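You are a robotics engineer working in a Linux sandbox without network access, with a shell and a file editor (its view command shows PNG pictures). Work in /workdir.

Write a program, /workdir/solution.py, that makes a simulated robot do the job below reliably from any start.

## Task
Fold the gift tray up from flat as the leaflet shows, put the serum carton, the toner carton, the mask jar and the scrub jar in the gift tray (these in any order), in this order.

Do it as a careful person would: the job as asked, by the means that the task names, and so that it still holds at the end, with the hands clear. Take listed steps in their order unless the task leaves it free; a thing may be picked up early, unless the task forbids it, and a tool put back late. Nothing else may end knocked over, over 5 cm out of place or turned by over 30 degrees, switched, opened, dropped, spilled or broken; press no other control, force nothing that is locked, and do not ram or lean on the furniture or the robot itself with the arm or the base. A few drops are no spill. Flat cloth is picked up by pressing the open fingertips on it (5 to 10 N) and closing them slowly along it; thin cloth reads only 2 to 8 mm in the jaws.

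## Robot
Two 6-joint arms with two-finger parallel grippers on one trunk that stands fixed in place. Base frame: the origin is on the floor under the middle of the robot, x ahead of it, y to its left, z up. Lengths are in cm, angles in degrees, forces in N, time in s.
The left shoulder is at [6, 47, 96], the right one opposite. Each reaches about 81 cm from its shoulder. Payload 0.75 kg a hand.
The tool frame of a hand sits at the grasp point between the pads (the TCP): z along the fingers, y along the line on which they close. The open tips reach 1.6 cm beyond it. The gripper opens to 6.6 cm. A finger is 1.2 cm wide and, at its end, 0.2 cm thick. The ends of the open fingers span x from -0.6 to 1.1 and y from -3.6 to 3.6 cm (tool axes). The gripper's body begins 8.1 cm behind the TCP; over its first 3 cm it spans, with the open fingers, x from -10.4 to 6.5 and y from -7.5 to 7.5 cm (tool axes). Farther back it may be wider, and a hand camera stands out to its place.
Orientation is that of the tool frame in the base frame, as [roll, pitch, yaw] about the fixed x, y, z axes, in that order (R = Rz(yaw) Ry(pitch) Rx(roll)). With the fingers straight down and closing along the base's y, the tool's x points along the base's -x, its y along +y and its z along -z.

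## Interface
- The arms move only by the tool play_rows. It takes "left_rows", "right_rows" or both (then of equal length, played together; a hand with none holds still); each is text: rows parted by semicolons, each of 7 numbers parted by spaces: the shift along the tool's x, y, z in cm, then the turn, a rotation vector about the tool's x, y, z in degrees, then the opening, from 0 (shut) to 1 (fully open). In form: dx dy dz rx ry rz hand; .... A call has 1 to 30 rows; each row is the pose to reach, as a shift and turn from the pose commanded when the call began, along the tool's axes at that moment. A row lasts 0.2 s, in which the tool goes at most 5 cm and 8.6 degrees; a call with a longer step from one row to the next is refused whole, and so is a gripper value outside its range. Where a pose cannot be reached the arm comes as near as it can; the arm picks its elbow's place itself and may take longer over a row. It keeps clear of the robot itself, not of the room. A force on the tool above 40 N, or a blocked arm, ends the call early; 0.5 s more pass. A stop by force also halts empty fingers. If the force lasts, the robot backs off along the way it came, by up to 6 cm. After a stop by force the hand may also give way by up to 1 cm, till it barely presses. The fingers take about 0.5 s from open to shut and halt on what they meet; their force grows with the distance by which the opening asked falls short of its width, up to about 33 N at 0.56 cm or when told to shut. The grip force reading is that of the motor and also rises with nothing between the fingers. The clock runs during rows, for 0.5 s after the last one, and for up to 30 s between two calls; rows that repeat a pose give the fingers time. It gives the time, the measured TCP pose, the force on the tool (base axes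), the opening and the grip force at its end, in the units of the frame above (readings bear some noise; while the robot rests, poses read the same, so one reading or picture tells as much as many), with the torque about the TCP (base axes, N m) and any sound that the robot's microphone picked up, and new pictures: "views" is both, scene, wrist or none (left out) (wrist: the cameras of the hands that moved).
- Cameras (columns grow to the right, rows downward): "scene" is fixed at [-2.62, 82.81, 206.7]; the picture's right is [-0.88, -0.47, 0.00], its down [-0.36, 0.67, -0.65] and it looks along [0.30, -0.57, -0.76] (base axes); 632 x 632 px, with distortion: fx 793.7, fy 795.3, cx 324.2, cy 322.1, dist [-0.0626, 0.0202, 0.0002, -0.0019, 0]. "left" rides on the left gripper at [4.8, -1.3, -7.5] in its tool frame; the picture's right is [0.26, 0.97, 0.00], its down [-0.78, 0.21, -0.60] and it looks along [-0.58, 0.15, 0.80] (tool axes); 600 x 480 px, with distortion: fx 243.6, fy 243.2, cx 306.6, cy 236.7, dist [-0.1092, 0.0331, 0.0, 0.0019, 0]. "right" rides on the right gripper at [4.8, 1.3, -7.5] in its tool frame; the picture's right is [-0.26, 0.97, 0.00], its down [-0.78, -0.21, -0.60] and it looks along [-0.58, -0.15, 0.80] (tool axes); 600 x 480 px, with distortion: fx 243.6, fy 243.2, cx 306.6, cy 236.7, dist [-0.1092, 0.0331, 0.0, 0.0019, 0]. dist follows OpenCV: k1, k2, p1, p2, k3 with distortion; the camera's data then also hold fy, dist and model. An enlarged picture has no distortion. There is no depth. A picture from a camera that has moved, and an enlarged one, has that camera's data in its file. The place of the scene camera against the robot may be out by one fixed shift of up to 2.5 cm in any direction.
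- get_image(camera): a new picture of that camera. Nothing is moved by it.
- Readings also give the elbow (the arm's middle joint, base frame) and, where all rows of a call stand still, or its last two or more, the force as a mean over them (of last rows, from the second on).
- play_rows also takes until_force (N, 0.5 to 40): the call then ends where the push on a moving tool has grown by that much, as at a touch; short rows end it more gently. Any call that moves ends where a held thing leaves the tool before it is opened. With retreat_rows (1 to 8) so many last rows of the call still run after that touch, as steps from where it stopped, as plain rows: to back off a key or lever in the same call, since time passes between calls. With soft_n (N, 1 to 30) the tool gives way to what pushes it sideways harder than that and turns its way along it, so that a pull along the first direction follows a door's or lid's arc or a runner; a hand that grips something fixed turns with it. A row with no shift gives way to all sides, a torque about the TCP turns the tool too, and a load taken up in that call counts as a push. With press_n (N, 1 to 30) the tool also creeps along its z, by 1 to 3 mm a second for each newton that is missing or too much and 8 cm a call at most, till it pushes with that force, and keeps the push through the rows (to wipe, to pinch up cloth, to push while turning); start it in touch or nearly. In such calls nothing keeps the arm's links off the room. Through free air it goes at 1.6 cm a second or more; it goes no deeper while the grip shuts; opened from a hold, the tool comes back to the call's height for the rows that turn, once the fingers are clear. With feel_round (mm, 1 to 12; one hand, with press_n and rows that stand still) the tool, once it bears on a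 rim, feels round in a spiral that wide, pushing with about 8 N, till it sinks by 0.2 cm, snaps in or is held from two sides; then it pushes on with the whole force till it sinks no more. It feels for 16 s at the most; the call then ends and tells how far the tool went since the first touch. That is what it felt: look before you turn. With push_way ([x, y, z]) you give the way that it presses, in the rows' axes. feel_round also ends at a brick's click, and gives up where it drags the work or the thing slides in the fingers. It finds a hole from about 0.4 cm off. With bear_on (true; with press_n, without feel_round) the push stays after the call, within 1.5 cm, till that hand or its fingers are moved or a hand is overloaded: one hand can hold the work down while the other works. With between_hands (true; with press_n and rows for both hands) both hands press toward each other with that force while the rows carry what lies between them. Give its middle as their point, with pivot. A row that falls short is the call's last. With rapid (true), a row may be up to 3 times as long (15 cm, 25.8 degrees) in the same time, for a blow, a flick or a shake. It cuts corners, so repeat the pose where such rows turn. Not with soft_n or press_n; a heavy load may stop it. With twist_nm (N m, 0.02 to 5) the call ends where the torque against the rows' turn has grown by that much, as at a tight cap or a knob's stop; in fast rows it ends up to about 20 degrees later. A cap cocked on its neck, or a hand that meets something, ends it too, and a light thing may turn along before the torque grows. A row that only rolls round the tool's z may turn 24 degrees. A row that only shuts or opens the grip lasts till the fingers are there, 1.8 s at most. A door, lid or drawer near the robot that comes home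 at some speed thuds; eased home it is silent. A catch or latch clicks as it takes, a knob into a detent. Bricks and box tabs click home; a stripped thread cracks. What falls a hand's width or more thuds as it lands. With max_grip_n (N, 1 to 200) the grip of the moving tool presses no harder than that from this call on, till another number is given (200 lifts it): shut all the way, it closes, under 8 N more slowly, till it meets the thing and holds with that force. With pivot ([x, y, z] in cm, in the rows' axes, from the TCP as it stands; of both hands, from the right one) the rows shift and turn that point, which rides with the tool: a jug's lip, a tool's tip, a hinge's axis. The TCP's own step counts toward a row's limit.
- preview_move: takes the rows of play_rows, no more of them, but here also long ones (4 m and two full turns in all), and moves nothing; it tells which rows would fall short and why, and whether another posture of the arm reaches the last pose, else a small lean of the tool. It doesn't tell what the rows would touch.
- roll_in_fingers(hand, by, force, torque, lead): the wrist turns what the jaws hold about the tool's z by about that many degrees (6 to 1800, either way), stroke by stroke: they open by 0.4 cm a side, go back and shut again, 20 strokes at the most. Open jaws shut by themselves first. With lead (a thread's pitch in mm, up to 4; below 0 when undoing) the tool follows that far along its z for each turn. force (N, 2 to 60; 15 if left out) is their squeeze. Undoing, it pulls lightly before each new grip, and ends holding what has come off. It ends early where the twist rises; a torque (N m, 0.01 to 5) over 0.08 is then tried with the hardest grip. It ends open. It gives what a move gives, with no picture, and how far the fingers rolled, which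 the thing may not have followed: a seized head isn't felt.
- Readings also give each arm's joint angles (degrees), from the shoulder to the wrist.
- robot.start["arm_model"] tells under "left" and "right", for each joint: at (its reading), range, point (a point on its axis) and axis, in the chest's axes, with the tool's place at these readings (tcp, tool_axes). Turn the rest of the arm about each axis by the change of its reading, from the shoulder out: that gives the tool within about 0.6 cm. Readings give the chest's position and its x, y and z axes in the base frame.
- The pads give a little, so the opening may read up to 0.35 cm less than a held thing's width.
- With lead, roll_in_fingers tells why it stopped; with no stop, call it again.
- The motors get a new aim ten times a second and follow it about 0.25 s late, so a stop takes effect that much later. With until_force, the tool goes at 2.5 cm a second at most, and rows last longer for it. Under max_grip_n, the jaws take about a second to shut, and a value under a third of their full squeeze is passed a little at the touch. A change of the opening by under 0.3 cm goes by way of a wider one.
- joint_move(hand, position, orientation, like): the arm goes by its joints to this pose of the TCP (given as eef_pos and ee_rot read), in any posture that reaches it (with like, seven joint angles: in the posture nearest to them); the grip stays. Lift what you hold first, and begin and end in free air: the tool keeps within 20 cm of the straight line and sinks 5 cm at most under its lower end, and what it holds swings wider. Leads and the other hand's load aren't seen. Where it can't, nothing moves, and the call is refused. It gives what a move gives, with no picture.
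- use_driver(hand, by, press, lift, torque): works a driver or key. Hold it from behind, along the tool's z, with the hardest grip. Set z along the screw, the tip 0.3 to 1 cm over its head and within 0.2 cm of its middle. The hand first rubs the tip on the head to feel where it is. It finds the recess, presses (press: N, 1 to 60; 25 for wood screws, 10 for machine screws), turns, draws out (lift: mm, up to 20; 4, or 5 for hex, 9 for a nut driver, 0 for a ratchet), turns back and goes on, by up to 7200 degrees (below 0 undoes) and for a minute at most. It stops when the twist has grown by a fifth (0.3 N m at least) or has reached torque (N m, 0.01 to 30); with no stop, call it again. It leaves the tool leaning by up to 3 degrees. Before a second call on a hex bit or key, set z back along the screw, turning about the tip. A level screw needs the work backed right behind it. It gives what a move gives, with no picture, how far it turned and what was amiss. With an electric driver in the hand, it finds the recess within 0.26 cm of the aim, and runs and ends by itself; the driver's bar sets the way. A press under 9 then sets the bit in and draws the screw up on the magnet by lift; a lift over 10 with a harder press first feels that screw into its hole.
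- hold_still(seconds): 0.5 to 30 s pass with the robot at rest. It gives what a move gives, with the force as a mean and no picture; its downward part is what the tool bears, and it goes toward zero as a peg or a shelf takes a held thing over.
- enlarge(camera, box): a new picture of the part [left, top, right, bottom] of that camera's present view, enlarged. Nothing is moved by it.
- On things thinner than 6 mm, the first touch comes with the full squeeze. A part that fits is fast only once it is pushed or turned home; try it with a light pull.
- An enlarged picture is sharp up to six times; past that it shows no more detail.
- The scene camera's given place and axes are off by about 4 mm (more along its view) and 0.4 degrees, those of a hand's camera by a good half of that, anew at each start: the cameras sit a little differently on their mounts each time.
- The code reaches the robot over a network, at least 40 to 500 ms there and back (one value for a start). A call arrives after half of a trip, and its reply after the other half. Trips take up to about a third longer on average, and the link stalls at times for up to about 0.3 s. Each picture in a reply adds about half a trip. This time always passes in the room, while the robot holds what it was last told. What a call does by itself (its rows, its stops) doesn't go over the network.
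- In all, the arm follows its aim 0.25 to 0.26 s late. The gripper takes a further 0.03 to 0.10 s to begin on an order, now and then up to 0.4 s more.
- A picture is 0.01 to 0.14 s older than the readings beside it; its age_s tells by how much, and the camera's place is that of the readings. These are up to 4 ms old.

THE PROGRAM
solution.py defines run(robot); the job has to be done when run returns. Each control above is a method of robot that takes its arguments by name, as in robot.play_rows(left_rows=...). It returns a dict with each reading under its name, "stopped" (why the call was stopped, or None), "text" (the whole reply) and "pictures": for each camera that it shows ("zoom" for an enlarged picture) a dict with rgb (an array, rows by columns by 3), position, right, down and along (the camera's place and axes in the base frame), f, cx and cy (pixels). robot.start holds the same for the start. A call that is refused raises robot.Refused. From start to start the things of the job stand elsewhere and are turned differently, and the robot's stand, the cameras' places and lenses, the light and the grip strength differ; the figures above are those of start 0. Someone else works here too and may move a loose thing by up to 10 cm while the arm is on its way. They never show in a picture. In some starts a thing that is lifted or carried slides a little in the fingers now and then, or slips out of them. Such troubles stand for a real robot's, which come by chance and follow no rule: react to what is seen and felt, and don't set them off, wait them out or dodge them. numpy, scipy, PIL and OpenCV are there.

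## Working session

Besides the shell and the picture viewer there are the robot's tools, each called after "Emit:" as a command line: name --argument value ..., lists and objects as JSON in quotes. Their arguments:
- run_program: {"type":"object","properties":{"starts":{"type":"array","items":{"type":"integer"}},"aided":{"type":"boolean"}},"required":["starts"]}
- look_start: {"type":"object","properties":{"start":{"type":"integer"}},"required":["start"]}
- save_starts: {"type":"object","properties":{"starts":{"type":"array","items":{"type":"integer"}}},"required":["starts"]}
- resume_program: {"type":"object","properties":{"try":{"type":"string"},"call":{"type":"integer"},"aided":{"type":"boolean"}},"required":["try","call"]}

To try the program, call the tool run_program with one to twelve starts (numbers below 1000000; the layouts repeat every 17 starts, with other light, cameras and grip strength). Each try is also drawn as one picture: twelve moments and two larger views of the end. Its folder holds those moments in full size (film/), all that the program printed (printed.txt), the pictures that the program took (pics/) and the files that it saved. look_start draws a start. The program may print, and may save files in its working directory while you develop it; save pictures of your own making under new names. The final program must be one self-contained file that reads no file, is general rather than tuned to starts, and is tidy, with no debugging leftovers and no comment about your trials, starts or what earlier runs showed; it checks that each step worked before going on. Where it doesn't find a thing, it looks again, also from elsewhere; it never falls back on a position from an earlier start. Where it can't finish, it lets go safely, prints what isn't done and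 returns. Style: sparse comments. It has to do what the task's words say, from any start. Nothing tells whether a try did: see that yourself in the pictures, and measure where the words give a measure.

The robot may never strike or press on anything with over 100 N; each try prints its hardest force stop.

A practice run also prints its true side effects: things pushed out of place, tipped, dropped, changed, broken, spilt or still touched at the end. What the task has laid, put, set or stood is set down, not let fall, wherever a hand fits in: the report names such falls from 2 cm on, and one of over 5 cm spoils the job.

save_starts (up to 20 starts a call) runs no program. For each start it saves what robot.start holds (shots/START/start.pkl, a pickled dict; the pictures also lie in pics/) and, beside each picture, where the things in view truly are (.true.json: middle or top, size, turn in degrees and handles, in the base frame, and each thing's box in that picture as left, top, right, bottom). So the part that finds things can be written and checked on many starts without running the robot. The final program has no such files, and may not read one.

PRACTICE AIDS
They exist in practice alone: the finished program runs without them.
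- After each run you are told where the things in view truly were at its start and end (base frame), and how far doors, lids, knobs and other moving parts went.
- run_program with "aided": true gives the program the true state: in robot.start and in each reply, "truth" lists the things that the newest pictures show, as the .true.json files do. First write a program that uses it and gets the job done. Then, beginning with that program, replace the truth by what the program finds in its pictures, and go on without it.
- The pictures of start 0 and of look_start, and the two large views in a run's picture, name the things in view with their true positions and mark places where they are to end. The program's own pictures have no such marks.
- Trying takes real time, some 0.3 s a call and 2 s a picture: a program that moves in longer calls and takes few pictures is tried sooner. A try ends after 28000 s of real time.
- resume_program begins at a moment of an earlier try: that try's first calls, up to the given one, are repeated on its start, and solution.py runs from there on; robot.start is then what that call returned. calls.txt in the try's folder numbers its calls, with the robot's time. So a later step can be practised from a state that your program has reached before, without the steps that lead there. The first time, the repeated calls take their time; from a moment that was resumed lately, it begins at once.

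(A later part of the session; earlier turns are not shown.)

```bash
cd /workdir; cat src/b_model.py; cat src/c_fold.py
```

```text
# ---------------------------------------------------------------- the things

HALF_WIDTH, HALF_LENGTH, WALL, CARD = 7.15, 12.55, 5.0, 0.3
WALLS = [('wall', wall) for wall in (FRONT, BACK)]
EARS = [('ear', side, wall) for side in (RIGHT, LEFT) for wall in (FRONT, BACK)]
FLAPS = {side: [(part, side) for part in ('outer', 'top', 'inner')] for side in (RIGHT, LEFT)}
HINGES = WALLS + EARS + FLAPS[RIGHT] + FLAPS[LEFT]


def strip(length, near, far, start=0):
    return np.array([(start, -near), (length, -far), (length, far), (start, near)])


TAB = np.array([(4.82, 2.4), (5.12, 2.6), (5.12, 4.95), (4.82, 5.15)])
PANELS = {'base': strip(HALF_WIDTH, HALF_LENGTH, HALF_LENGTH, -HALF_WIDTH), 'wall': strip(WALL, 12.3, 12.3),
          'ear': np.array([(0, 0.27), (6.2, 0.27), (6.6, 0.7), (6.6, 3.22), (4.15, 4.52), (0, 4.78)]),
          'outer': strip(5.15, 7.23, 7.23), 'top': strip(0.63, 6.83, 6.83),
          'inner': np.vstack([(0, -6.82), (4.82, -6.55), TAB[::-1] * [1, -1], TAB, (4.82, 6.55), (0, 6.82)])}
SHAPES = [PANELS['base']] + [PANELS[hinge[0]] for hinge in HINGES]


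class Tray:
    """The card: the place of its base on the board and the angle of each crease."""

    def __init__(self, origin, yaw, angle=None):
        self.origin, self.yaw, self.angle = np.array(origin, float), yaw, dict(angle or dict.fromkeys(HINGES, 0))
        self.axes = Rz(yaw)

    def vector(self):
        return np.array([*self.origin, self.yaw, *(self.angle[hinge] for hinge in HINGES)], float)

    @staticmethod
    def of(vector):
        return Tray(vector[:3], vector[3], zip(HINGES, vector[4:]))

    def bent(self, angle):
        return Tray(self.origin, self.yaw, {**self.angle, **angle})

    def frames(self):
        """For each panel its origin, the direction away from its crease and the direction along it."""
        u, v, z = self.axes.T
        middle = self.origin + z * CARD / 2
        frames = {'base': (middle, u, v)}
        for wall in FRONT, BACK:
            a, foot = self.angle['wall', wall], middle + wall * HALF_WIDTH * u
            up, inward = wall * cos(a) * u + sin(a) * z, cos(a) * z - wall * sin(a) * u
            frames['wall', wall] = foot, up, v
            for side in SIDES:
                a = self.angle['ear', side, wall]
                frames['ear', side, wall] = foot + side * 12.3 * v, side * cos(a) * v + sin(a) * inward, up
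        for side in SIDES:
            a, foot = 0, middle + side * HALF_LENGTH * v
            for hinge in FLAPS[side]:
                a += self.angle[hinge]
                frames[hinge] = foot, side * cos(a) * v + sin(a) * z, u
                foot = foot + PANELS[hinge[0]][1, 0] * frames[hinge][1]
        return np.array([frames[key] for key in ['base'] + HINGES])

    def place(self, panels, spots):
        """Spots on panels, given by their numbers, in the base frame."""
        frames = self.frames()[panels]
        return frames[..., 0, :] + spots[:, :1] * frames[..., 1, :] + spots[:, 1:] * frames[..., 2, :]

    def flap_edge(self, side):
        angles = np.cumsum([self.angle[hinge] for hinge in FLAPS[side]])
        lengths = np.array([5.15, 0.63, 4.82])
        return HALF_LENGTH + lengths @ cos(angles), CARD / 2 + lengths @ sin(angles)

    def walls(self):
        boxes = [((sign * HALF_WIDTH, 0, 2.6), (0.4, 25, 5.2)) for sign in (-1, 1)]
        boxes += [((0, sign * 12.2, 2.7), (14.4, 1, 5.4)) for sign in (-1, 1)]
        return [Thing('wall', size, self.origin + self.axes @ centre, self.yaw) for centre, size in boxes]


class Thing:
    """A carton, a jar or a wall, as a box or an upright cylinder."""

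    def __init__(self, name, size, centre=None, yaw=0):
        self.name, self.size, self.centre, self.yaw = name, np.array(size, float), centre, yaw
        self.round = 'jar' in name
        self.packed = False

    def moved(self, centre, yaw):
        return Thing(self.name, self.size, centre, yaw)

    def distance(self, points):
        local = np.abs((points - self.centre) @ Rz(self.yaw))
        if self.round:
            local = np.c_[np.hypot(local[:, 0], local[:, 1]), np.zeros(len(local)), local[:, 2]]
        beyond = local - self.size / 2
        return np.linalg.norm(np.maximum(beyond, 0), axis=1) + np.minimum(beyond.max(axis=1), 0)

    def outline(self):
        if self.round:
            flat = [(cos(a), sin(a), 0) for a in range(0, 360, 30)]
        else:
            flat = [(x, y, 0) for x in np.linspace(-1, 1, 7) for y in (-1, 1)]
        return self.centre + (flat * self.size / 2) @ Rz(self.yaw).T
# ---------------------------------------------------------------- folding

class Folder:
    """The folding moves. Places are in the tray's frame: u to the back, v to the left, z above the board."""

    def at(self, u, v, z):
        return self.tray.origin + self.tray.axes @ [u, v, z]

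    def local(self, point):
        return self.tray.axes.T @ (point - self.tray.origin)

    def posture(self, side, lean, pitch=0, spin=90):
        """Leaning toward the hand's own side, pitched to the back; the jaws close along u (spin 90) or v (0)."""
        return self.tray.axes @ Rx(-side * lean) @ Ry(pitch) @ Rz(-side * spin) @ DOWN

    def tip(self, u, v, z, R, gap=0, finger=0, push=(0, 0, 0), rows=1):
        return tip(self.at(u, v, z), R, gap, finger, self.tray.axes @ push, rows)

    def go(self, side, ways, step=3.5, **options):
        return self.rig.move({side: ways}, step, **options)

    def choose(self, side, make, options):
        """The first option whose waypoints the hand reaches clear of the goods, else the clearest it reaches."""
        best, best_room = None, -np.inf
        for option in options:
            ways = make(*option)
            if self.rig.hands[side].reaches(ways):
                room = self.room(ways)
                if room > best_room:
                    best, best_room = option, room
                if room > 0.6:
                    break
        if best is None:
            raise Trouble(f'the {SIDES[side]} hand cannot reach its work')
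        return best

    def touch(self, side, make, level, finger=0):
        """Lowers a fingertip along make(z, push) until it bears on something; returns the height found."""
        hand = self.rig.hands[side]
        for depth in np.arange(0.2, 2.3, 0.5):
            self.go(side, [make(level - depth, (0, 0, -3))], 0.7)
            if hand.force[2] > 7:
                break
        return self.local(hand.tip(finger))[2]

    def hold(self, side, u, v, lean, pitch=0, force=18, height=8, spin=90, aside=0):
        """Presses the card onto the board with shut fingers, which also tells how high they truly are."""
        def make(lean, pitch):
            R = self.posture(side, lean, pitch, spin)
            return [self.tip(u + aside, v, height, R), self.tip(u + aside, v, 2.5, R), self.tip(u, v, CARD, R)]

        ways = make(*self.choose(side, make, [(lean + a, pitch - b) for a, b in ((0, 0), (0, 10), (5, 20), (8, 30))]))
        hand, R = self.rig.hands[side], ways[0].R
        self.go(side, ways[:2])
        found = self.touch(side, lambda z, push: self.tip(u, v, z, R, push=push), CARD)
        hand.offset[2] = np.clip(hand.offset[2] + found - CARD, -1.2, 1.2)
        self.go(side, [self.tip(u, v, CARD + 0.3, R, push=(0, 0, -3)), self.tip(u, v, CARD - 0.1, R, push=(0, 0, -force), rows=2)])

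    def let_go(self, side, height=8):
        hand = self.rig.hands[side]
        R = hand.arm.pose(hand.goal)[1]
        u, v, z = self.local(hand.tip())
        self.go(side, [self.tip(u, v, z, R, hand.gap), self.tip(u, v, max(z, height), R, hand.gap)])

    def start_long_walls(self):
        """With the back wall held down, lifts the blank by its front edge, takes the front wall in the jaws
        and bends it as the base comes down, so that both long creases take a set."""
        holder = RIGHT if self.tray.origin[1] < 0 else LEFT
        side, v = -holder, np.clip(-self.tray.origin[1], -7, 7)
        self.hold(holder, HALF_WIDTH + 3.3, v + holder, 30, 0, spin=0, height=4)
        hand, v, edge, reach = self.rig.hands[side], v + 3 * side, -HALF_WIDTH - WALL, HALF_WIDTH * 2 + WALL

        def finger(u, z, push=(0, 0, 0), slope=8):
            # Against the flat card the lowest corner of the fingertip leads, or it would ride over the edge.
            return self.tip(u, v, z, self.posture(side, 20, -slope, 122 if slope == 8 else 90), OPEN, -side, push)

        def arc(angle, force, below=0, slope=8):
            return finger(edge + reach * (1 - cos(angle)) + below * sin(slope), floor + reach * sin(angle) - below * cos(slope),
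                          (force * cos(angle), 0, min(1.5, angle / 2 - 0.5) - force * sin(angle)), slope)

        def jaws(base, wall, gap, rows=1):
            u, z = HALF_WIDTH * (1 - 2 * cos(base)) - 2.2 * cos(wall), 0.15 + 2 * HALF_WIDTH * sin(base) + 2.2 * sin(wall)
            return self.tip(u, v, z, self.posture(side, 20, wall - 90), gap, rows=rows)

        for force in 6, 8, 6, 9, 7:
            self.go(side, [finger(edge - 1.4, 9), finger(edge - 1.4, 2)])
            floor = self.touch(side, lambda z, push: finger(edge - 1.4, z, push), 0, -side)
            self.go(side, [finger(u, floor - 0.1, (push, 0, -1.5)) for u, push in
                           ((edge - 1, 0), (edge + 0.2, force / 2), (edge + 0.2, force))], 0.7)
            edge = np.clip(self.local(hand.tip(-side))[0], edge - 0.4, edge + 1)
            self.go(side, [arc(a, force) for a in (0, 1, 2, 3, 4.5, 6, 8, 10)], 1)
            if hand.force[0] > -3.5:
                continue
            self.go(side, [arc(a, force) for a in range(14, 39, 4)], 1.2)
            self.go(side, [arc(a, 3) for a in range(38, 20, -4)] + [finger(edge - 1.2, 4.5), finger(edge - 1, floor + 0.25, slope=15)], 1.6)
            self.go(side, [arc(9, 4, 2.8, 15)] + [arc(a, 4, 2.8, np.interp(a, [10, 40], [15, 20])) for a in range(14, 55, 4)], 0.9)
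            self.go(side, [jaws(54, 70, 0, 6), jaws(54, 70, 0, 4)])
            if hand.width > 0.12:
                break
        else:
            raise Trouble('the front edge of the blank does not come up')
        self.go(side, [jaws(b, w, 0) for b, w in ((50, 80), (42, 92), (32, 104), (20, 115))], 1)
        self.go(side, [jaws(22, 90, 0), jaws(24, 72, 0), jaws(24, 72, 4, 4)], 1)
        self.go(side, [self.tip(-8.5, v, 14, self.posture(side, 20, -15), 4)])
        self.let_go(holder, 6)

    def plow(self, side, wall, v, angle, lean, slope=15):
        """Carries the raised edge of a long wall up on the pad of the outer finger and pushes the wall over."""
        hand, finger = self.rig.hands[side], wall * side
        R = self.posture(side, lean, wall * slope)

        def way(u, z, push=(0, 0)):
            return self.tip(wall * u, v, z, R, OPEN, finger, (-wall * push[0], 0, push[1]))

        start = max(0.15, WALL * sin(angle) - 1.5)
        ways = []
        for a in np.arange(angle, 90 - slope, 6):
            below = min(1.5, WALL * sin(a) - start + 0.15, 0.8 + (a - angle) / 40 + start)
            z = 0.15 + WALL * sin(a) - below
            lift = 0 if a == angle else np.interp(a, [10, 50], [4, 0])
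            ways.append(way(HALF_WIDTH + WALL * cos(a) - below * np.tan(np.radians(slope)), z, (np.interp(a, [12, 30], [7, 4]), lift)))
        for a in range(85, 116, 10):
            ways.append(way(HALF_WIDTH + 3.6 * cos(a) + 0.15, 0.15 + 3.6 * sin(a), (4 * sin(a), 4 * cos(a))))
        return ways, [way(7.5, 3.8), way(11.8, 3.8), way(11.8, 7)]

    def crease(self, side, wall, v):
        """Presses a half raised long wall nearly flat onto the base, so that it stands upright when let go."""
        def make(lean, pitch):
            R = self.posture(side, lean, wall * pitch)

            def on(a, force, rows=1):
                return self.tip(wall * (HALF_WIDTH + 4.2 * cos(a) + 0.2 * sin(a)), v, 0.15 + 4.2 * sin(a) - 0.2 * cos(a), R,
                                push=(-wall * force * sin(a), 0, force * cos(a)), rows=rows)

            return ([self.tip(wall * 12.8, v, 7, R), self.tip(wall * 12.8, v, 2, R)] + [on(a, 4) for a in range(40, 141, 10)]
                    + [on(150, 12), on(157, 22), on(157, 22, 20)] + [on(a, 0) for a in (140, 120, 100, 80)] + [self.tip(wall * 9, v, 8, R)])

        ways = make(*self.choose(side, make, [(27, 12), (22, 12), (28, 5), (35, 0)]))
        self.go(side, ways[:2])
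        self.go(side, ways[2:-5], 1)
        self.go(side, ways[-5:], 1.6)

    def fold_wall(self, wall):
        angle = self.tray.angle['wall', wall]
        side = wall * (RIGHT if self.tray.origin[1] < 0 else LEFT)
        edge = HALF_WIDTH + WALL * cos(angle)

        def make(v, lean):
            ways, back = self.plow(side, wall, v, angle, lean)
            down = [self.tip(wall * (edge + 1), v, z, ways[0].R, OPEN, wall * side) for z in (7, 2.5, 0.2)]
            return down + ways + back

        v, lean = self.choose(side, make, [(side * v, lean) for v in (6, 9, 3, 0, 11, -3) for lean in (20, 30)])
        ways = make(v, lean)
        self.hold(-side, -1.5 * wall, v - 8 * side, 30, -5 * wall)
        if angle < 38:
            self.go(side, ways[:2])
            self.go(side, ways[2:4], 0.8)
            self.go(side, ways[4:-3], 0.8)
            self.go(side, ways[-3:])
        self.crease(side, wall, v)
        self.let_go(-side)

    def fold_ear(self, side, wall):
        """Sweeps an ear round its crease with the inner finger and pinches it against its wall."""
        def make(lean, pitch):
            R, slant = self.posture(side, lean, pitch), np.tan(np.radians(pitch))

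            def sweep(u, v, gap, z=1.6, more=0):
                return self.tip(wall * u + slant * (z - 3), side * v, z, self.posture(side, lean + more, pitch), gap, -wall * side)

            def pinch(gap, rows):
                return self.tip(wall * HALF_WIDTH + slant * 1.8, side * 8, 1.8, R, gap, rows=rows)

            return [sweep(10.3, 9.5, 0, 7), sweep(10.3, 9.5, 0),
                    sweep(10.5, 13.3, 0), sweep(9.5, 15.2, 0), sweep(7.2, 15.9, 2), sweep(4.9, 15.2, 5),
                    sweep(3.4, 13, 6), sweep(3.2, 11, 6), sweep(3.6, 9, 5), sweep(4.4, 8, 3.8),
                    pinch(2.4, 1), pinch(2, 2), pinch(2, 1),
                    sweep(4.4, 8, 3.7), sweep(3.2, 7, 5, 2, 3), sweep(3, 5.5, 5.5, 4, 7), sweep(3.4, 7, 6, 7.5, 7), sweep(3.4, 12, 6, 10)]

        ways = make(*self.choose(side, make, [(20, 0), (25, -5), (30, -10), (35, -15), (35, -25)]))
        self.go(side, ways[:1])
        self.hold(-side, wall * 6.1, -side * 7.7, 20, force=8, height=9, aside=-wall * 1.5)
        self.go(side, ways[1:2])
        self.go(side, ways[2:6], 1)
        self.go(side, ways[6:10], 1)
        self.go(side, ways[10:13], 1)
        self.go(side, ways[13:], 1.2)
        self.let_go(-side, 9)

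    def end_way(self, side, v, z, lean, gap, finger, push=(0, 0), rows=1, pitch=0):
        """A fingertip over the tray's middle line, with the jaws closing along it; push is inward and upward."""
        return self.tip(0, side * v, z, self.posture(side, lean, pitch, 0), gap, finger * side, (0, -side * push[0], push[1]), rows)

    def start_flap(self, side):
        """Takes an ear in the jaws and tips the tray over that end, so that the board bends the flap."""
        def make(wall, lean):
            pivot = self.at(0, side * HALF_LENGTH, 0)
            grip = self.tip(wall * 4.3, side * 12.35, 1.8, self.posture(side, lean, 0, 0))

            def tipped(angle, force=5, rows=1):
                Q = self.tray.axes @ Rx(-side * angle) @ self.tray.axes.T
                return Way(pivot + Q @ (grip.p - pivot), Q @ grip.R, 0, -force * UP, rows=rows)

            return ([Way(grip.p + z * UP, grip.R, 4) for z in (6, 0)] + [tipped(0, 0, 5)]
                    + [tipped(a) for a in np.linspace(4, 48 - lean, 12)] + [tipped(48 - lean, rows=5)]
                    + [tipped(a, 3) for a in np.linspace(48 - lean, 0, 10)] + [Way(grip.p, grip.R, 2, rows=4), Way(grip.p + 8 * UP, grip.R, 2)])

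        ways = make(*self.choose(side, make, [(FRONT, 0), (BACK, 0), (FRONT, 5)]))
        self.rig.move({side: ways[:1], -side: [self.tip(0, -side * 28, 20, self.posture(-side, 15))]})
        self.go(side, ways[1:3], 2)
        self.go(side, ways[3:16])
        self.go(side, ways[16:-2])
        self.go(side, ways[-2:])

    def square_wall(self, side, wall):
        """Nudges a long wall upright."""
        def make(lean, pitch):
            R = self.posture(side, lean, wall * pitch)
            return [self.tip(wall * u, side * 8, z, R, push=(-wall * force, 0, 0)) for u, z, force in
                    ((10, 6.5, 0), (10, 4, 0), (7.4, 4, 2), (7.4, 4, 2), (10, 4, 0), (10, 6.5, 0))]

        ways = make(*self.choose(side, make, [(20, 15), (25, 8), (30, 0), (35, -10)]))
        self.go(side, ways[:2])
        self.go(side, ways[2:4], 0.7)
        self.go(side, ways[4:], 2)

    def raise_flap(self, side):
        """Carries the flap's edge up on the pad of the outer finger and bends the flap over the ears."""
        def way(v, z, lean=30, push=(0, 0), rows=1):
            return self.end_way(side, v, z, lean, OPEN, 1, push, rows)

        def over(a, force, rows=1):
            return way(HALF_LENGTH - 1.65 * sin(a) + 0.15 * cos(a), 5.3 + 1.65 * cos(a) + 0.15 * sin(a), 30, (force * cos(a) + 1, -force * sin(a)), rows)

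        def on(a):
            r = np.interp(a, [0, 10, 25, 60], [reach, reach - 0.5, min(reach - 0.8, 8.6), 7])
            squeeze = np.interp(a, [0, 30, 50], [3, 2, 0])
            return way(HALF_LENGTH + r * cos(a) + 0.2 * sin(a), 0.15 + r * sin(a), 30,
                       (squeeze * cos(a) + 1.5 * sin(a), 1.5 * cos(a) - squeeze * sin(a)))

        v, z = self.tray.flap_edge(side)
        reach = v - z * np.tan(np.radians(30)) - HALF_LENGTH
        self.go(side, [way(max(v, 22) + 1.2, 12), way(max(v, 22) + 1.2, 2)])
        self.go(side, [way(max(v, 22) + 1.2, 0.1), way(HALF_LENGTH + reach, 0.1, 30, (3, 0))], 0.7)
        self.go(side, [on(a) for a in range(3, 31, 3)], 0.6)
        self.go(side, [on(a) for a in range(35, 86, 5)], 0.8)
        self.go(side, [over(a, 6) for a in range(0, 106, 15)] + [over(105, 6, 6)], 0.4)
        self.go(side, [way(11, 6.3), way(12.5, 7.8), way(16, 8), way(20, 9), way(21, 12)], 1.2)

    def roll_over(self, side):
        def inner(v, z, lean, gap, push=(0, 0), rows=1):
            return self.end_way(side, v, z, lean, gap, -1, push, rows, pitch)

        def straddle(v, z, lean, push, rows=1, squeeze=0):
            gap = (12.7 - v) / cos(lean) if lean > 0 else (12.7 - v) * cos(lean) + (5.3 - z) * sin(lean)
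            return inner(v, z, lean, max(0, gap - squeeze), push, rows)

        def outer(a, force):
            return self.end_way(side, HALF_LENGTH + 4 * cos(a) + 0.15, 0.15 + 4 * sin(a), 38, OPEN, 1, (force * sin(a), force * cos(a)))

        pitch, = self.choose(side, lambda pitch: [self.end_way(side, 8.5, z, -4, 3.6, -1, pitch=pitch) for z in (0.3, 9)],
                             [(0,), (-6,), (-12,), (-18,)])
        if self.tray.angle['top', side] + self.tray.angle['inner', side] < 80:
            start = max(self.tray.flap_edge(side)[0], HALF_LENGTH + WALL * cos(self.tray.angle['outer', side]), 16.2) + 1.8
            self.go(side, [inner(start, 13, 22, 3), inner(start, 5.8, 22, 3)])
            self.go(side, [inner(16, 6, 22, 5), inner(12.7, 6.9, 22, OPEN, (1, 0))], 1)
            self.go(side, [inner(11, 6.8, 22, OPEN, (1, -1)), inner(9.6, 6.3, 22, OPEN, (1, -1)), inner(8.8, 5.7, 22, OPEN, (1, -1))], 0.6)
        else:
            self.go(side, [self.end_way(side, v, z, 38, OPEN, 1) for v, z in ((20, 11), (20, 5), (18, 2.5))])
            self.go(side, [outer(a, 3) for a in range(35, 91, 11)], 0.6)
        self.go(side, [straddle(8.7, 5.4, 22, (3, -3), 3), straddle(8.7, 4.5, 16, (3, -3)), straddle(8.9, 3.7, 8, (3, -3)),
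                       straddle(9.2, 2.8, 2, (3, -3)), straddle(9.8, 1.9, 0, (2, -3)), straddle(10.3, 1.4, -2, (2, -3)),
                       straddle(10.3, 0.4, -2, (2, -3))], 0.4)
        self.go(side, [straddle(10.7, 0.45, -2, (1, 1), 2, 0.3), straddle(11.3, 0.55, -2, (1, 2), 2, 0.4),
                       straddle(11.8, 0.55, -2, (1, 1), 3, 0.7)], 0.4)
        self.go(side, [inner(11.65, 0.6, -1, 1.1, rows=3), inner(11.65, 1.4, 0, 1.1, rows=3)])
        self.go(side, [inner(12.2, 1.4, 0, 0, rows=7)], max_grip_n=9)
        self.go(side, [inner(12.2, 0.5, 0, 0, (0, -18), 5)])
        self.go(side, [inner(11.6, 0.8, 0, 1.3, rows=3), inner(8.6, 1, 0, OPEN, rows=4), inner(8.6, 9, 0, OPEN)], max_grip_n=200)

    def seat_tabs(self, side):
        """Presses on the top of a closed end wall, which drives its tabs home."""
        def make(pitch):
            return [self.tip(0, side * 11.5, z, self.posture(side, -4, pitch)) for z in (9, 6.5)]

        ways = make(*self.choose(side, make, [(0,), (-8,), (-16,), (-24,)]))
        R = ways[0].R
        self.go(side, ways)
        text = self.go(side, [self.tip(0, side * 11.5, 5.2, R, push=(0, 0, -force)) for force in (3, 15)], 0.5)
        self.go(side, [self.tip(0, side * 11.5, 9, R)])
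        return text

    def pull(self, distance):
        """Draws the blank toward the robot, and square to it, by the back edges of its two flaps."""
        def way(side, u, z, push=0):
            return self.tip(u, side * 21, z, self.posture(side, 20, -12, 75), push=(0, 0, -push))

        self.rig.move({side: [way(side, 8.4, 8), way(side, 8.4, 2)] for side in SIDES})
        floor = {side: self.touch(side, lambda z, push: way(side, 8.4, z, 3), 0) for side in SIDES}
        skew = 21 * sin(self.tray.yaw)
        self.rig.move({side: [way(side, 6.8, floor[side], 3), way(side, 6.8 - distance + side * skew, floor[side], 3)] for side in SIDES}, 0.8)
        self.rig.move({side: [way(side, 7.8 - distance + side * skew, z) for z in (0.5, 8)] for side in SIDES})

    def square_walls(self, side):
        """Leaves the other hand holding the tray down."""
        self.rig.move({-side: [self.tip(0, -side * 12, 13, self.posture(-side, 15, 0, 0))],
                       side: [self.tip(0, side * 14, 13, self.posture(side, 20))]})
        self.hold(-side, 0, -side * 5, 20, spin=0, height=9)
        for wall in FRONT, BACK:
            self.square_wall(side, wall)

    def fold_end(self, side):
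        if side == RIGHT:
            self.square_walls(side)
            self.let_go(-side, 9)
            self.let_go(side, 9)
            self.look()
        self.start_flap(side)
        self.look()
        self.square_walls(side)
        self.glance()
        self.raise_flap(side)
        self.peek(side)
        self.roll_over(side)
        self.let_go(-side, 9)
        self.look()
        if self.tray.angle['top', side] + self.tray.angle['inner', side] > 150:
            self.seat_tabs(side)

    def look(self):
        self.rig.move({side: self.route(side, self.tip(0, side * 17, 20, self.posture(side, 10), OPEN)) for side in SIDES})
        self.glance(LEFT, RIGHT)

    def peek(self, side):
        self.go(side, [self.tip(0, side * 19, 16, self.posture(side, 15, 0, 0), OPEN)])
        self.glance(side)
```

```bash
cd /workdir; cat src/d_pack.py; cat dev/e33.py; cat dev/aid.py; cat dev/e37.py
```

```text
# ---------------------------------------------------------------- moving the goods

CARRY, HOVER = 7.0, 4.5


class Grip:
    """A hand's posture at a thing. Pitch is about the closing line and stays the same while the thing is held."""

    def __init__(self, centre, azimuth, pitch, roll):
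        self.centre, self.azimuth, self.pitch, self.roll = centre, azimuth, pitch, roll
        self.rise = max(0.55, 0.2 + abs(roll) / 22)

    def way(self, height, gap, rows=1):
        frame = Rz(self.azimuth) @ Rx(self.roll)
        p = self.centre + frame @ UP * (self.rise + min(height, HOVER)) + UP * max(0, height - HOVER)
        return Way(p, frame @ Ry(self.pitch) @ DOWN, gap, rows=rows)


class Packer:
    def obstacles(self, but=None):
        things = [thing for thing in self.goods if thing is not but and thing.centre is not None]
        return things + (self.tray.walls() if self.tray.angle.get(('wall', FRONT), 0) > 45 else [])

    def room(self, ways, things=None):
        """How near the hand comes to anything at the waypoints."""
        things = self.goods if things is None else things
        points = np.vstack([hand_points(way.p, way.R, way.gap) for way in ways])
        low = min((way.p + BODY @ way.R.T)[:, 2].min() for way in ways) - self.tray.origin[2] - 1
        points = points[points[:, 2] < self.tray.origin[2] + 8]
        return min([thing.distance(points).min() for thing in things if thing.centre is not None and len(points)] + [3, low])

    def best_grip(self, side, thing, centre, azimuths, pitch, rolls, gap):
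        """The most upright grip at this place that the hand reaches with room to spare, and its cost."""
        hand, best, things = self.rig.hands[side], (np.inf, None), self.obstacles(thing)
        for roll in rolls:
            for azimuth, cost in azimuths:
                cost += abs(roll) / 4
                grip = Grip(centre, azimuth, pitch, roll)
                ways = [grip.way(height, gap) for height in (CARRY + 2, HOVER, 2, 0)]
                if cost >= best[0] or not hand.arm.spans(ways[0]) or not hand.arm.spans(ways[-1]):
                    continue
                cost += 12 * max(0, 0.9 - self.room(ways, things))
                if cost < best[0] and hand.reaches([ways[0], ways[-1]]):
                    best = cost, grip
        return best

    def plan_transfer(self, thing, places):
        """The hand and its grips to take a thing to the cheapest of the places, given as (centre, yaw, cost)."""
        best = np.inf, None
        turns = range(0, 360, 20) if thing.round else (0, 180)
        for side in SIDES:
            for pitch in (0, -10, 10, -20, 20, -28, 28, -35, 35, -42, 42):
                cost = abs(pitch) / 12
                if cost >= best[0]:
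                    continue
                more, pick = self.best_grip(side, thing, thing.centre, [(thing.yaw + a, abs(sin((thing.yaw + a) / 2))) for a in turns],
                                            pitch, [0] if thing.round else [0, -7, 7, -14, 14, -21, 21, -28, 28], OPEN)
                for centre, yaw, extra in places:
                    if cost + more + extra >= best[0]:
                        continue
                    last, put = self.best_grip(side, thing, centre, [(yaw + a, abs(sin((yaw + a - pick.azimuth) / 2))) for a in turns],
                                               pitch, [0, -6, 6, -12, 12], thing.size[1] + 1)
                    if cost + more + extra + last < best[0]:
                        best = cost + more + extra + last, (side, pick, put)
        return best

    def route(self, side, way):
        """Waypoints to a pose by even turns of the joints, without sinking on the way."""
        hand = self.rig.hands[side]
        q = hand.arm.solve(way.p + hand.offset, way.R, hand.arm.at)
        if q is None:
            raise Trouble(f'the {hand.name} hand cannot reach {np.round(way.p, 1)}')
        z, ways = hand.arm.pose(hand.goal)[0][2] - hand.offset[2], []
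        parts = int(np.abs(q - hand.goal).max() / 20) + 1
        for f in np.arange(1, parts + 1) / parts:
            p, R = hand.arm.pose(hand.goal + (q - hand.goal) * f)
            p = p - hand.offset
            ways.append(Way([*p[:2], max(p[2], z + (way.p[2] - z) * f)], R, way.gap))
        return ways

    def travel(self, side, way, **options):
        self.go(side, self.route(side, way), 3, **options)

    def stand_by(self, side):
        self.travel(side, Way([36, side * 38, self.tray.origin[2] + 22], Rz(-side * 45) @ DOWN, OPEN))

    def transfer(self, thing, places):
        """Takes a thing to one of the places and sets it down there."""
        for _ in range(4):
            plan = self.plan_transfer(thing, places)[1]
            if not plan:
                raise Trouble(f'no way to move the {thing.name}')
            side, pick, put = plan
            was = thing.moved(thing.centre, thing.yaw)
            self.stand_by(-side)
            self.travel(side, pick.way(CARRY + 2, OPEN))
            self.go(side, [pick.way(HOVER, OPEN)])
            self.inspect(side, thing)
            swing = 0 if thing.round else (thing.yaw - was.yaw + 90) % 180 - 90
            if np.linalg.norm(thing.centre - was.centre) < 2 and abs(swing) < 12:
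                break
            self.go(side, [pick.way(CARRY + 2, OPEN)])
        else:
            raise Trouble(f'the {thing.name} keeps moving')
        pick.centre, pick.azimuth, put.rise = thing.centre, pick.azimuth + swing, pick.rise
        hand, width = self.rig.hands[side], thing.size[1]
        self.go(side, [pick.way(HOVER - 0.5, OPEN), pick.way(0, OPEN)], 1.2)
        self.go(side, [pick.way(0, 0, 5), pick.way(0, 0, 2)])
        if not width - 0.6 < hand.width < width + 0.9:
            raise Trouble(f'the {thing.name} is not in the jaws')
        self.go(side, [pick.way(HOVER, 0), pick.way(CARRY, 0)], 1.5, carrying=True)
        self.travel(side, put.way(CARRY, 0), carrying=True)
        self.go(side, [put.way(HOVER, 0), put.way(1.5, 0)], 1.2, carrying=True)
        self.go(side, [put.way(-0.2, 0)], 0.5, carrying=True)
        gap = hand.width + 1.1
        self.go(side, [put.way(-0.2, gap), put.way(-0.2, gap, 3), put.way(HOVER, gap), put.way(CARRY + 2, gap)], 1.5)
        thing.centre, thing.yaw = put.centre, put.azimuth
        return side

    def in_the_way(self, thing, pull, margin=0):
        """Whether a thing lies where the card or the fingers will go, the blank being drawn forward by pull."""
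        u, v, _ = np.array([self.local(p) for p in thing.outline()]).T
        zones = ((-16, 17, 13), (-14, 14.5, 20.5), (-8.5, 10, 25.5), (-4.5, 6.5, 29))
        if pull:
            zones = [(front - pull, back - pull, half) for front, back, half in zones] + [(-12.5, 12.5, 19), (-8, 11, 25)]
        return any(((u > front - margin) & (u < back + margin) & (abs(v) < half + margin)).any() for front, back, half in zones)

    def parking(self, thing, pull):
        """Free places on the board that the folding leaves alone."""
        places, others = [], self.obstacles(thing)
        for u in np.arange(-12, 18.1, 1.5):
            for v in np.arange(-33, 33.1, 1.5):
                for yaw in (0,) if thing.round else (0, 45, 90, 135):
                    there = thing.moved(self.board.origin + self.board.axes @ [u, v, thing.size[2] / 2], self.board.yaw + yaw)
                    if v * thing.side < 15 or there.centre[0] < 29 or self.in_the_way(there, pull, 1):
                        continue
                    space = min(other.distance(there.outline()).min() for other in others)
                    if space > 2.5:
                        far = np.linalg.norm(there.centre - thing.centre) / 12 + max(0, there.centre[0] - 52) / 4
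                        places.append((there.centre, there.yaw, far + max(0, 5 - space)))
        return sorted(places, key=lambda place: place[2])[:12]

    def slots(self, thing):
        spots = [(-2.5, 0), (3.3, 0)] if thing.round else [(0.4, 7.3), (0.4, -7.3)]
        places = [(self.at(u, v, 0.3 + thing.size[2] / 2), self.tray.yaw, 0) for u, v in spots]
        packed = [other for other in self.goods if other.packed]
        return [place for place in places if all(other.distance(place[0][None])[0] > 1 for other in packed)]
import traceback
def run(robot):
    try: main(robot)
    except Exception: print(traceback.format_exc()); builtins.print(traceback.format_exc()[-300:])
def main(robot):
    Aided.PICS=True
    S=Aided(robot)
    for s in SIDES: S.rig.jump(s,S.tip(0,s*17,20,S.posture(s,10)))
    S.look()
    S.rig.move({s:[S.tip(2,s*30,20,S.posture(s,0),OPEN)] for s in SIDES}); S.glance(LEFT,RIGHT)
    x=S.tray.origin[0]; pull=np.clip(x-39.7,4.85,10) if x>42.5 else 0
    def goods(): print('goods',*[(g.name[:3],S.local(g.centre),round(g.yaw)) for g in S.goods])
    for g in S.goods:
        if S.in_the_way(g,pull):
            goods(); S.transfer(g,S.parking(g,pull))
    S.look(); goods()
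    if pull:
        S.pull(pull); S.look()
    S.start_long_walls()
    for w in (FRONT,BACK):
        S.look(); S.fold_wall(w)
    for s in (-1,1):
        for w in (FRONT,BACK):
            S.look(); S.fold_ear(s,w)
    for s in (-1,1):
        S.look(); S.fold_end(s)
    S.look()
    for g in sorted(S.goods,key=lambda g:(not g.round, g.side*S.tray.origin[1]>0)):
        goods(); S.transfer(g,S.slots(g)); g.packed=True
    S.look(); goods()
import pickle
np.set_printoptions(precision=1, suppress=True, linewidth=200)
import builtins
def print(*a,**k):
    with open('log.txt','a') as f: builtins.print(*a,file=f)
KEYS={'front wall':('wall',-1),'back wall':('wall',1)}
for s,n in SIDES.items():
    KEYS.update({n+' front ear':('ear',s,-1),n+' back ear':('ear',s,1),n+' outer wall':('outer',s),n+' wall top':('top',s),n+' inner wall':('inner',s)})
class DevRig(Rig):
    def __init__(S,robot):
        if 'arm_model' not in robot.start: robot.start['arm_model']=ARM_MODEL
        Rig.__init__(S,robot); S.truth={}; S.n=0; S.upd(robot.start); S.job=None
        S.sc=robot.start.get('pictures',{}).get('scene') or {k:np.array(v) if isinstance(v,list) else v for k,v in SCENE.items()}
    def upd(S,r):
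        for t in r.get('truth') or []: S.truth[t['name']]=t
    def call(S,control,**a):
        r=Rig.call(S,control,**a); S.n+=1; S.upd(r)
        for l in r['text'].split('\n'):
            if not re.match(r'(time|left|right|chest|stops so far|taken|[0-9.]+ times|$)',l) or 'short' in l or 'reach' in l: print('   >>',l[:300])
        return r
    def ang(S):
        if 'gift tray' not in S.truth: return ''
        T=S.truth['gift tray']
        return ' '.join(f"{''.join(w[0] for w in n.split()[2:])}={t['now']:.0f}" for n,t in sorted(S.truth.items()) if abs(t.get('now',0))>1.5)+f" T{T['centre'][0]},{T['centre'][1]},{T['yaw']+90:.0f}"
    def move(S,ways,step=3.5,**o):
        import sys
        f=sys._getframe(1)
        while f.f_code.co_name in('go',): f=f.f_back
        try: return Rig.move(S,ways,step,**o)
        finally:
            for s in ways:
                H=S.hands[s]
                print(f'[{S.n}] {f.f_code.co_name} {H.name[0]} {S.job.local(H.tip(-1))}{S.job.local(H.tip(1)) if H.width>0.3 else ""} w{H.width:.2f} e{H.p-H.arm.pose(H.goal)[0]} o{H.offset[2]:.1f} F{H.force.round()} q5={H.q[4]:.0f}',S.ang())
    def zoom(S,P,half):
        c=S.sc; d=np.array(P,float)-c['position']; z=d@c['along']
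        u=c['cx']+c['f']*(d@c['right'])/z; v=c['cy']+c['f']*(d@c['down'])/z; r=c['f']*half/z
        return S.call('enlarge',camera='scene',box=[int(max(0,u-r)),int(max(0,v-r)),int(min(631,u+r)),int(min(631,v+r))])
class Aided(Folder,Packer):
    PICS=False
    def __init__(S,robot,rig=None):
        S.rig=(rig or DevRig)(robot); S.rig.job=S
        if 'gift tray' not in S.rig.truth: S.rig.call('get_image',camera='scene')
        S.goods=[Thing(n,(4.5,4.5,4) if 'jar' in n else (10,3.5,3.5)) for n in ('serum carton','toner carton','mask jar','scrub jar')]
        for g,sd in zip(S.goods,(1,-1,1,-1)): g.side=sd
        S.k=0; S.glance(); S.board=Tray(S.tray.origin,S.tray.yaw)
    def inspect(S,side,thing):
        r=S.rig.call('get_image',camera=SIDES[side])
        if 'pictures' in r: pickle.dump(dict(pics={side:r['pictures'][SIDES[side]]},hands={s:(H.p,H.R,H.width) for s,H in S.rig.hands.items()},truth=S.rig.truth,call=S.rig.n,name=thing.name),open(f'i{S.k:02d}.pkl','wb')); S.k+=1
        S.glance()
    def glance(S,*sides):
        if sides and not S.PICS and not hasattr(S.rig,'low'):
            print('glance',S.rig.ang())
        if sides and S.PICS:
            pics={'scene':S.rig.zoom(S.at(0,0,2),30)['pictures']['zoom']}
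            for s in sides: pics[s]=S.rig.call('get_image',camera=SIDES[s])['pictures'][SIDES[s]]
            pickle.dump(dict(pics=pics,hands={s:(H.p,H.R,H.width) for s,H in S.rig.hands.items()},truth=S.rig.truth,call=S.rig.n),open(f'g{S.k:02d}.pkl','wb')); S.k+=1
            print('glance',S.k-1,S.rig.ang())
        T=S.rig.truth['gift tray']; c=np.array([*T['centre'][:2],74.8]); S.tray=Tray(c,T['yaw']+90)
        if T['centre'][2]>75.3: S.tray.origin[0]-=7.15*(1-cos(T['tilt']))
        for n,k in KEYS.items(): S.tray.angle[k]=S.rig.truth.get('gift tray '+n,{}).get('now',0)
        for g in S.goods:
            t=S.rig.truth.get(g.name)
            if t: g.centre=np.array([*t['centre'][:2],74.8+g.size[2]/2]); g.yaw=0 if g.round else t['yaw']
def resync(S,side,holding=False):
    H=S.rig.hands[side]
    if not holding:
        S.rig.jump(side,Way(H.p+[0,0,0.5],H.R,H.gap))
import traceback
def run(robot):
    try: main(robot)
    except Exception: print(traceback.format_exc()); builtins.print(traceback.format_exc()[-200:])
def main(robot):
    S=Aided(robot); self=S
    for s in SIDES: S.rig.jump(s,S.tip(0,s*17,20,S.posture(s,10)))
    S.look()
    holder = RIGHT if self.tray.origin[1] < 0 else LEFT
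    side, v = -holder, np.clip(-self.tray.origin[1], -7, 7)
    self.hold(holder, HALF_WIDTH + 3.3, v + holder, 30, 0, spin=0, height=4, force=20)
    hand, v, reach = self.rig.hands[side], v + 3 * side, HALF_WIDTH * 2 + WALL
    edge=-12.15
    for slope,lean,spin,F,down in [(8,20,122,6,1),(8,20,122,3,1),(8,20,122,6,5),(8,20,122,3,5),(8,20,140,4,3),(14,20,115,4,3),(0,25,130,4,3),(8,10,130,4,3),(8,20,122,1,3),(8,20,122,9,5),(8,30,115,4,3),(8,20,105,4,3)]:
        S.glance()
        def finger(u, z, push=(0, 0, 0)):
            return self.tip(u, v, z, self.posture(side, lean, -slope, spin), OPEN, -side, push)
        def arc(angle, force):
            return finger(e + reach * (1 - cos(angle)), floor + reach * sin(angle),(force * cos(angle), 0, min(1.5,angle/2-down/2) - force * sin(angle)))
        if not hand.reaches([finger(edge-1.3,0),finger(edge,4)]): print('TRIAL',slope,lean,'unreachable'); continue
        self.go(side, [finger(edge - 1.3, 3), finger(edge - 1.3, 1.5)])
        floor = self.touch(side, lambda z, push: finger(edge - 1.3, z, push), 0, -side)
        self.go(side, [finger(edge - 1, floor, (0, 0, -down)), finger(edge+0.2, floor-0.1, (F/2, 0, -down)),finger(edge+0.2, floor-0.1, (F, 0, -down))], 0.7)
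        e,_,z = self.local(hand.tip(-side)); Fo=hand.force
        self.go(side, [arc(a, F) for a in (0,1,2,3,4.5,6,8,10,11)], 1)
        T=S.rig.truth
        print('TRIAL',slope,lean,spin,F,down,f'floor {floor:.2f} edge {e:.2f} dz {z-floor:.2f}',Fo,'->',T['gift tray']['tilt'],T['gift tray']['centre'],S.local(hand.tip(-side)),hand.force)
        self.go(side, [arc(5,2),finger(edge-1.5,2.5)], 1.5)
```

```bash
cd /workdir; cat /tmp/wb.py; cat /tmp/show2.py; cat /tmp/lst2.py; cat seg pr mont kk; ls runs | tail -30; ls runs/063_start10; ls shots/0 shots/0/pics; cat dev/res7.py | cut -c1-300
```

```text
import pickle,glob,numpy as np,cv2
# colour clusters of first-look pictures
for f in sorted(glob.glob('/workdir/runs/0[56][369]*/g00.pkl')):
    d=pickle.load(open(f,'rb')); s=f.split('/')[-2]
    for k,p in d['pics'].items():
        im=cv2.GaussianBlur(p['rgb'].astype(np.float32),(0,0),1)+4
        a=np.log(im[...,0]/im[...,1]); b=np.log(im[...,2]/im[...,1]); L=im.mean(2)
        m=L>30
        H=cv2.GaussianBlur(np.histogram2d(a[m],b[m],bins=80,range=[[-.8,.8],[-.8,.8]])[0],(0,0),1.5)
        i,j=np.mgrid[0:56,6:80]; sc=np.sqrt(H[i,j]*H[i+24,j-6]); q=np.unravel_index(sc.argmax(),sc.shape); a0=-.79+.02*i[q]; b0=-.79+.02*j[q]
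        mb=m&(np.hypot(a-a0,b-b0)<.1); mp=m&(np.hypot(a-a0-.48,b-b0+.12)<.1)
        s+=f" | {np.median(a[mb]):.2f} {np.median(b[mb]):.2f} L{np.median(L[mb]):.0f} {np.median(a[mp])-np.median(a[mb]):.2f} {np.median(b[mp])-np.median(b[mb]):.2f} {np.median(L[mp])/np.median(L[mb]):.1f}"
    print(s)
import pickle,sys,cv2,numpy as np
W=int(sys.argv[1]); C=int(sys.argv[2]); ims=[]
for f in sys.argv[3:]:
    f,_,k=f.partition(':'); d=pickle.load(open(f,'rb'))
    for kk,p in d['pics'].items():
        if k and str(kk) not in k.split(','): continue
        im=p['rgb']; h=int(W*0.8); s=min(W/im.shape[1],h/im.shape[0]); im=cv2.resize(im,None,fx=s,fy=s,interpolation=cv2.INTER_AREA)
        ims.append(np.pad(im,((0,h-im.shape[0]),(0,W-im.shape[1]),(0,0))))
while len(ims)%C: ims.append(ims[0]*0)
cv2.imwrite('/tmp/m.png',np.vstack([np.hstack(ims[i:i+C]) for i in range(0,len(ims),C)])[:,:,::-1])
import json,pickle,numpy as np
for i in range(17):
    T={}
    for c in ['left','right','scene']:
        for t in json.load(open(f'shots/{i}/pics/000_{c}.true.json'))['things']: T[t['name']]=t
    d=pickle.load(open(f'shots/{i}/start.pkl','rb'))
    c=np.array(T['gift tray']['centre']); a=np.radians(T['gift tray']['yaw']+90)
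    s=f"{i:2d} T {c[0]:.1f} {c[1]:5.1f} {T['gift tray']['yaw']+90:+.0f} cam {np.round(d['pictures']['scene']['position']).astype(int)}"
    for n in ['serum carton','mask jar','toner carton','scrub jar']:
        if n not in T: s+=f' | {n[:3]} ?'; continue
        e=np.array(T[n]['centre'])-c
        s+=f" | {n[:3]} {e[0]*np.cos(a)+e[1]*np.sin(a):5.1f} {-e[0]*np.sin(a)+e[1]*np.cos(a):5.1f} z{T[n]['centre'][2]:.1f}"+(f" {T[n]['yaw']%180:3.0f}" if 'cart' in n else '')
    print(s)
#!/bin/bash
# seg RUN FROM TO  (glance numbers)
awk -v a="glance $2 " -v b="glance $3 " 'index($0,a)==1{p=1} p{print} index($0,b)==1{exit}' /workdir/runs/$1/log.txt | sed -e 's/ q5=[0-9]*//' -e 's/\. \+/ /g' -e 's/\[ \+/[/g' -e 's/  */ /g' -e 's/ [lr][bf]e=-[34][0-9]//g' | cut -c1-${W:-170}
#!/bin/bash
# pr RUN PATTERN
grep -E "${2:-.}" $(ls /workdir/runs/$1*/log.txt /workdir/runs/$1*/*/log.txt /workdir/runs/$1*/printed.txt 2>/dev/null | sort | head -1) | sed -e 's/ q5=[0-9]*//' -e 's/\. \+/ /g' -e 's/\[ \+/[/g' -e 's/  */ /g' | cut -c1-${W:-200}
#!/usr/bin/env python3
import sys,glob
from PIL import Image,ImageDraw
a=sys.argv[1:]; S=int(a[0]); C=int(a[1]); fs=a[2:]
W=Image.new('RGB',(S*C,S*((len(fs)+C-1)//C)))
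for j,f in enumerate(fs):
    im=Image.open(f).convert('RGB'); k=S/max(im.size); im=im.resize((int(im.width*k),int(im.height*k)),Image.LANCZOS)
    im=im.point(lambda v:int(255*(v/255)**0.75))
    ImageDraw.Draw(im).text((3,3),f.split('/')[-1][:-4],fill=(255,255,0))
    W.paste(im,((j%C)*S,(j//C)*S))
W.save('/tmp/m.png')
#!/bin/bash
cd /workdir; cat src/a_kin.py src/b_model.py src/c_fold.py src/d_pack.py dev/res7.py dev/aid.py dev/fake.py dev/k2.py > /tmp/k.py; python3 /tmp/k.py "$@"
058_start12
058_start7
059_start0
059_start13
059_start3
059_start4
059_start6
059_start9
060_start0
060_start13
060_start4
060_start6
061_start10
061_start13
061_start4
061_start8
062_start10
062_start13
062_start4
062_start8
063_start0
063_start10
063_start13
063_start15
063_start3
063_start4
064_start10
064_start13
064_start4
064_start5
calls.txt
film
film.png
g00.pkl
g01.pkl
g04.pkl
g05.pkl
g06.pkl
g07.pkl
g08.pkl
g09.pkl
g10.pkl
g11.pkl
g12.pkl
g13.pkl
g14.pkl
g15.pkl
g16.pkl
g17.pkl
g18.pkl
g19.pkl
g24.pkl
i02.pkl
i03.pkl
i20.pkl
i21.pkl
i22.pkl
i23.pkl
log.txt
pics
printed.txt
solution.py
shots/0:
pics
start.pkl

shots/0/pics:
000_left.json
000_left.png
000_left.true.json
000_right.json
000_right.png
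000_right.true.json
000_scene.json
000_scene.png
000_scene.true.json
ARM_MODEL={'left': {'at': [51.75, 15.91, 0.0, 72.9, -0.01, 92.52, 51.54], 'range': [[-175.0, 175.0], [-104.0, 70.0], [0.0, 0.0], [2.0, 178.0], [-175.0, 175.0], [-105.0, 126.0], [-175.0, 175.0]], 'point': [[6.0, 47.0, -4.8], [6.0, 47.0, 0.0], [6.0, 47.0, 0.0], [14.64, 36.04, 27.22], [27.02, 20.34, 27
SCENE={'position': [12.25, -46.79, 164.15], 'right': [0.7515, -0.6597, 0.0], 'down': [-0.5627, -0.641, -0.522], 'along': [0.3444, 0.3923, -0.8529], 'f': 591.3, 'cx': 324.2, 'cy': 322.1, 'fy': 592.5, 'dist': [-0.0626, 0.0202, 0.0002, -0.0019, 0.0], 'model': 'radial', 'age_s': 0.036}
```

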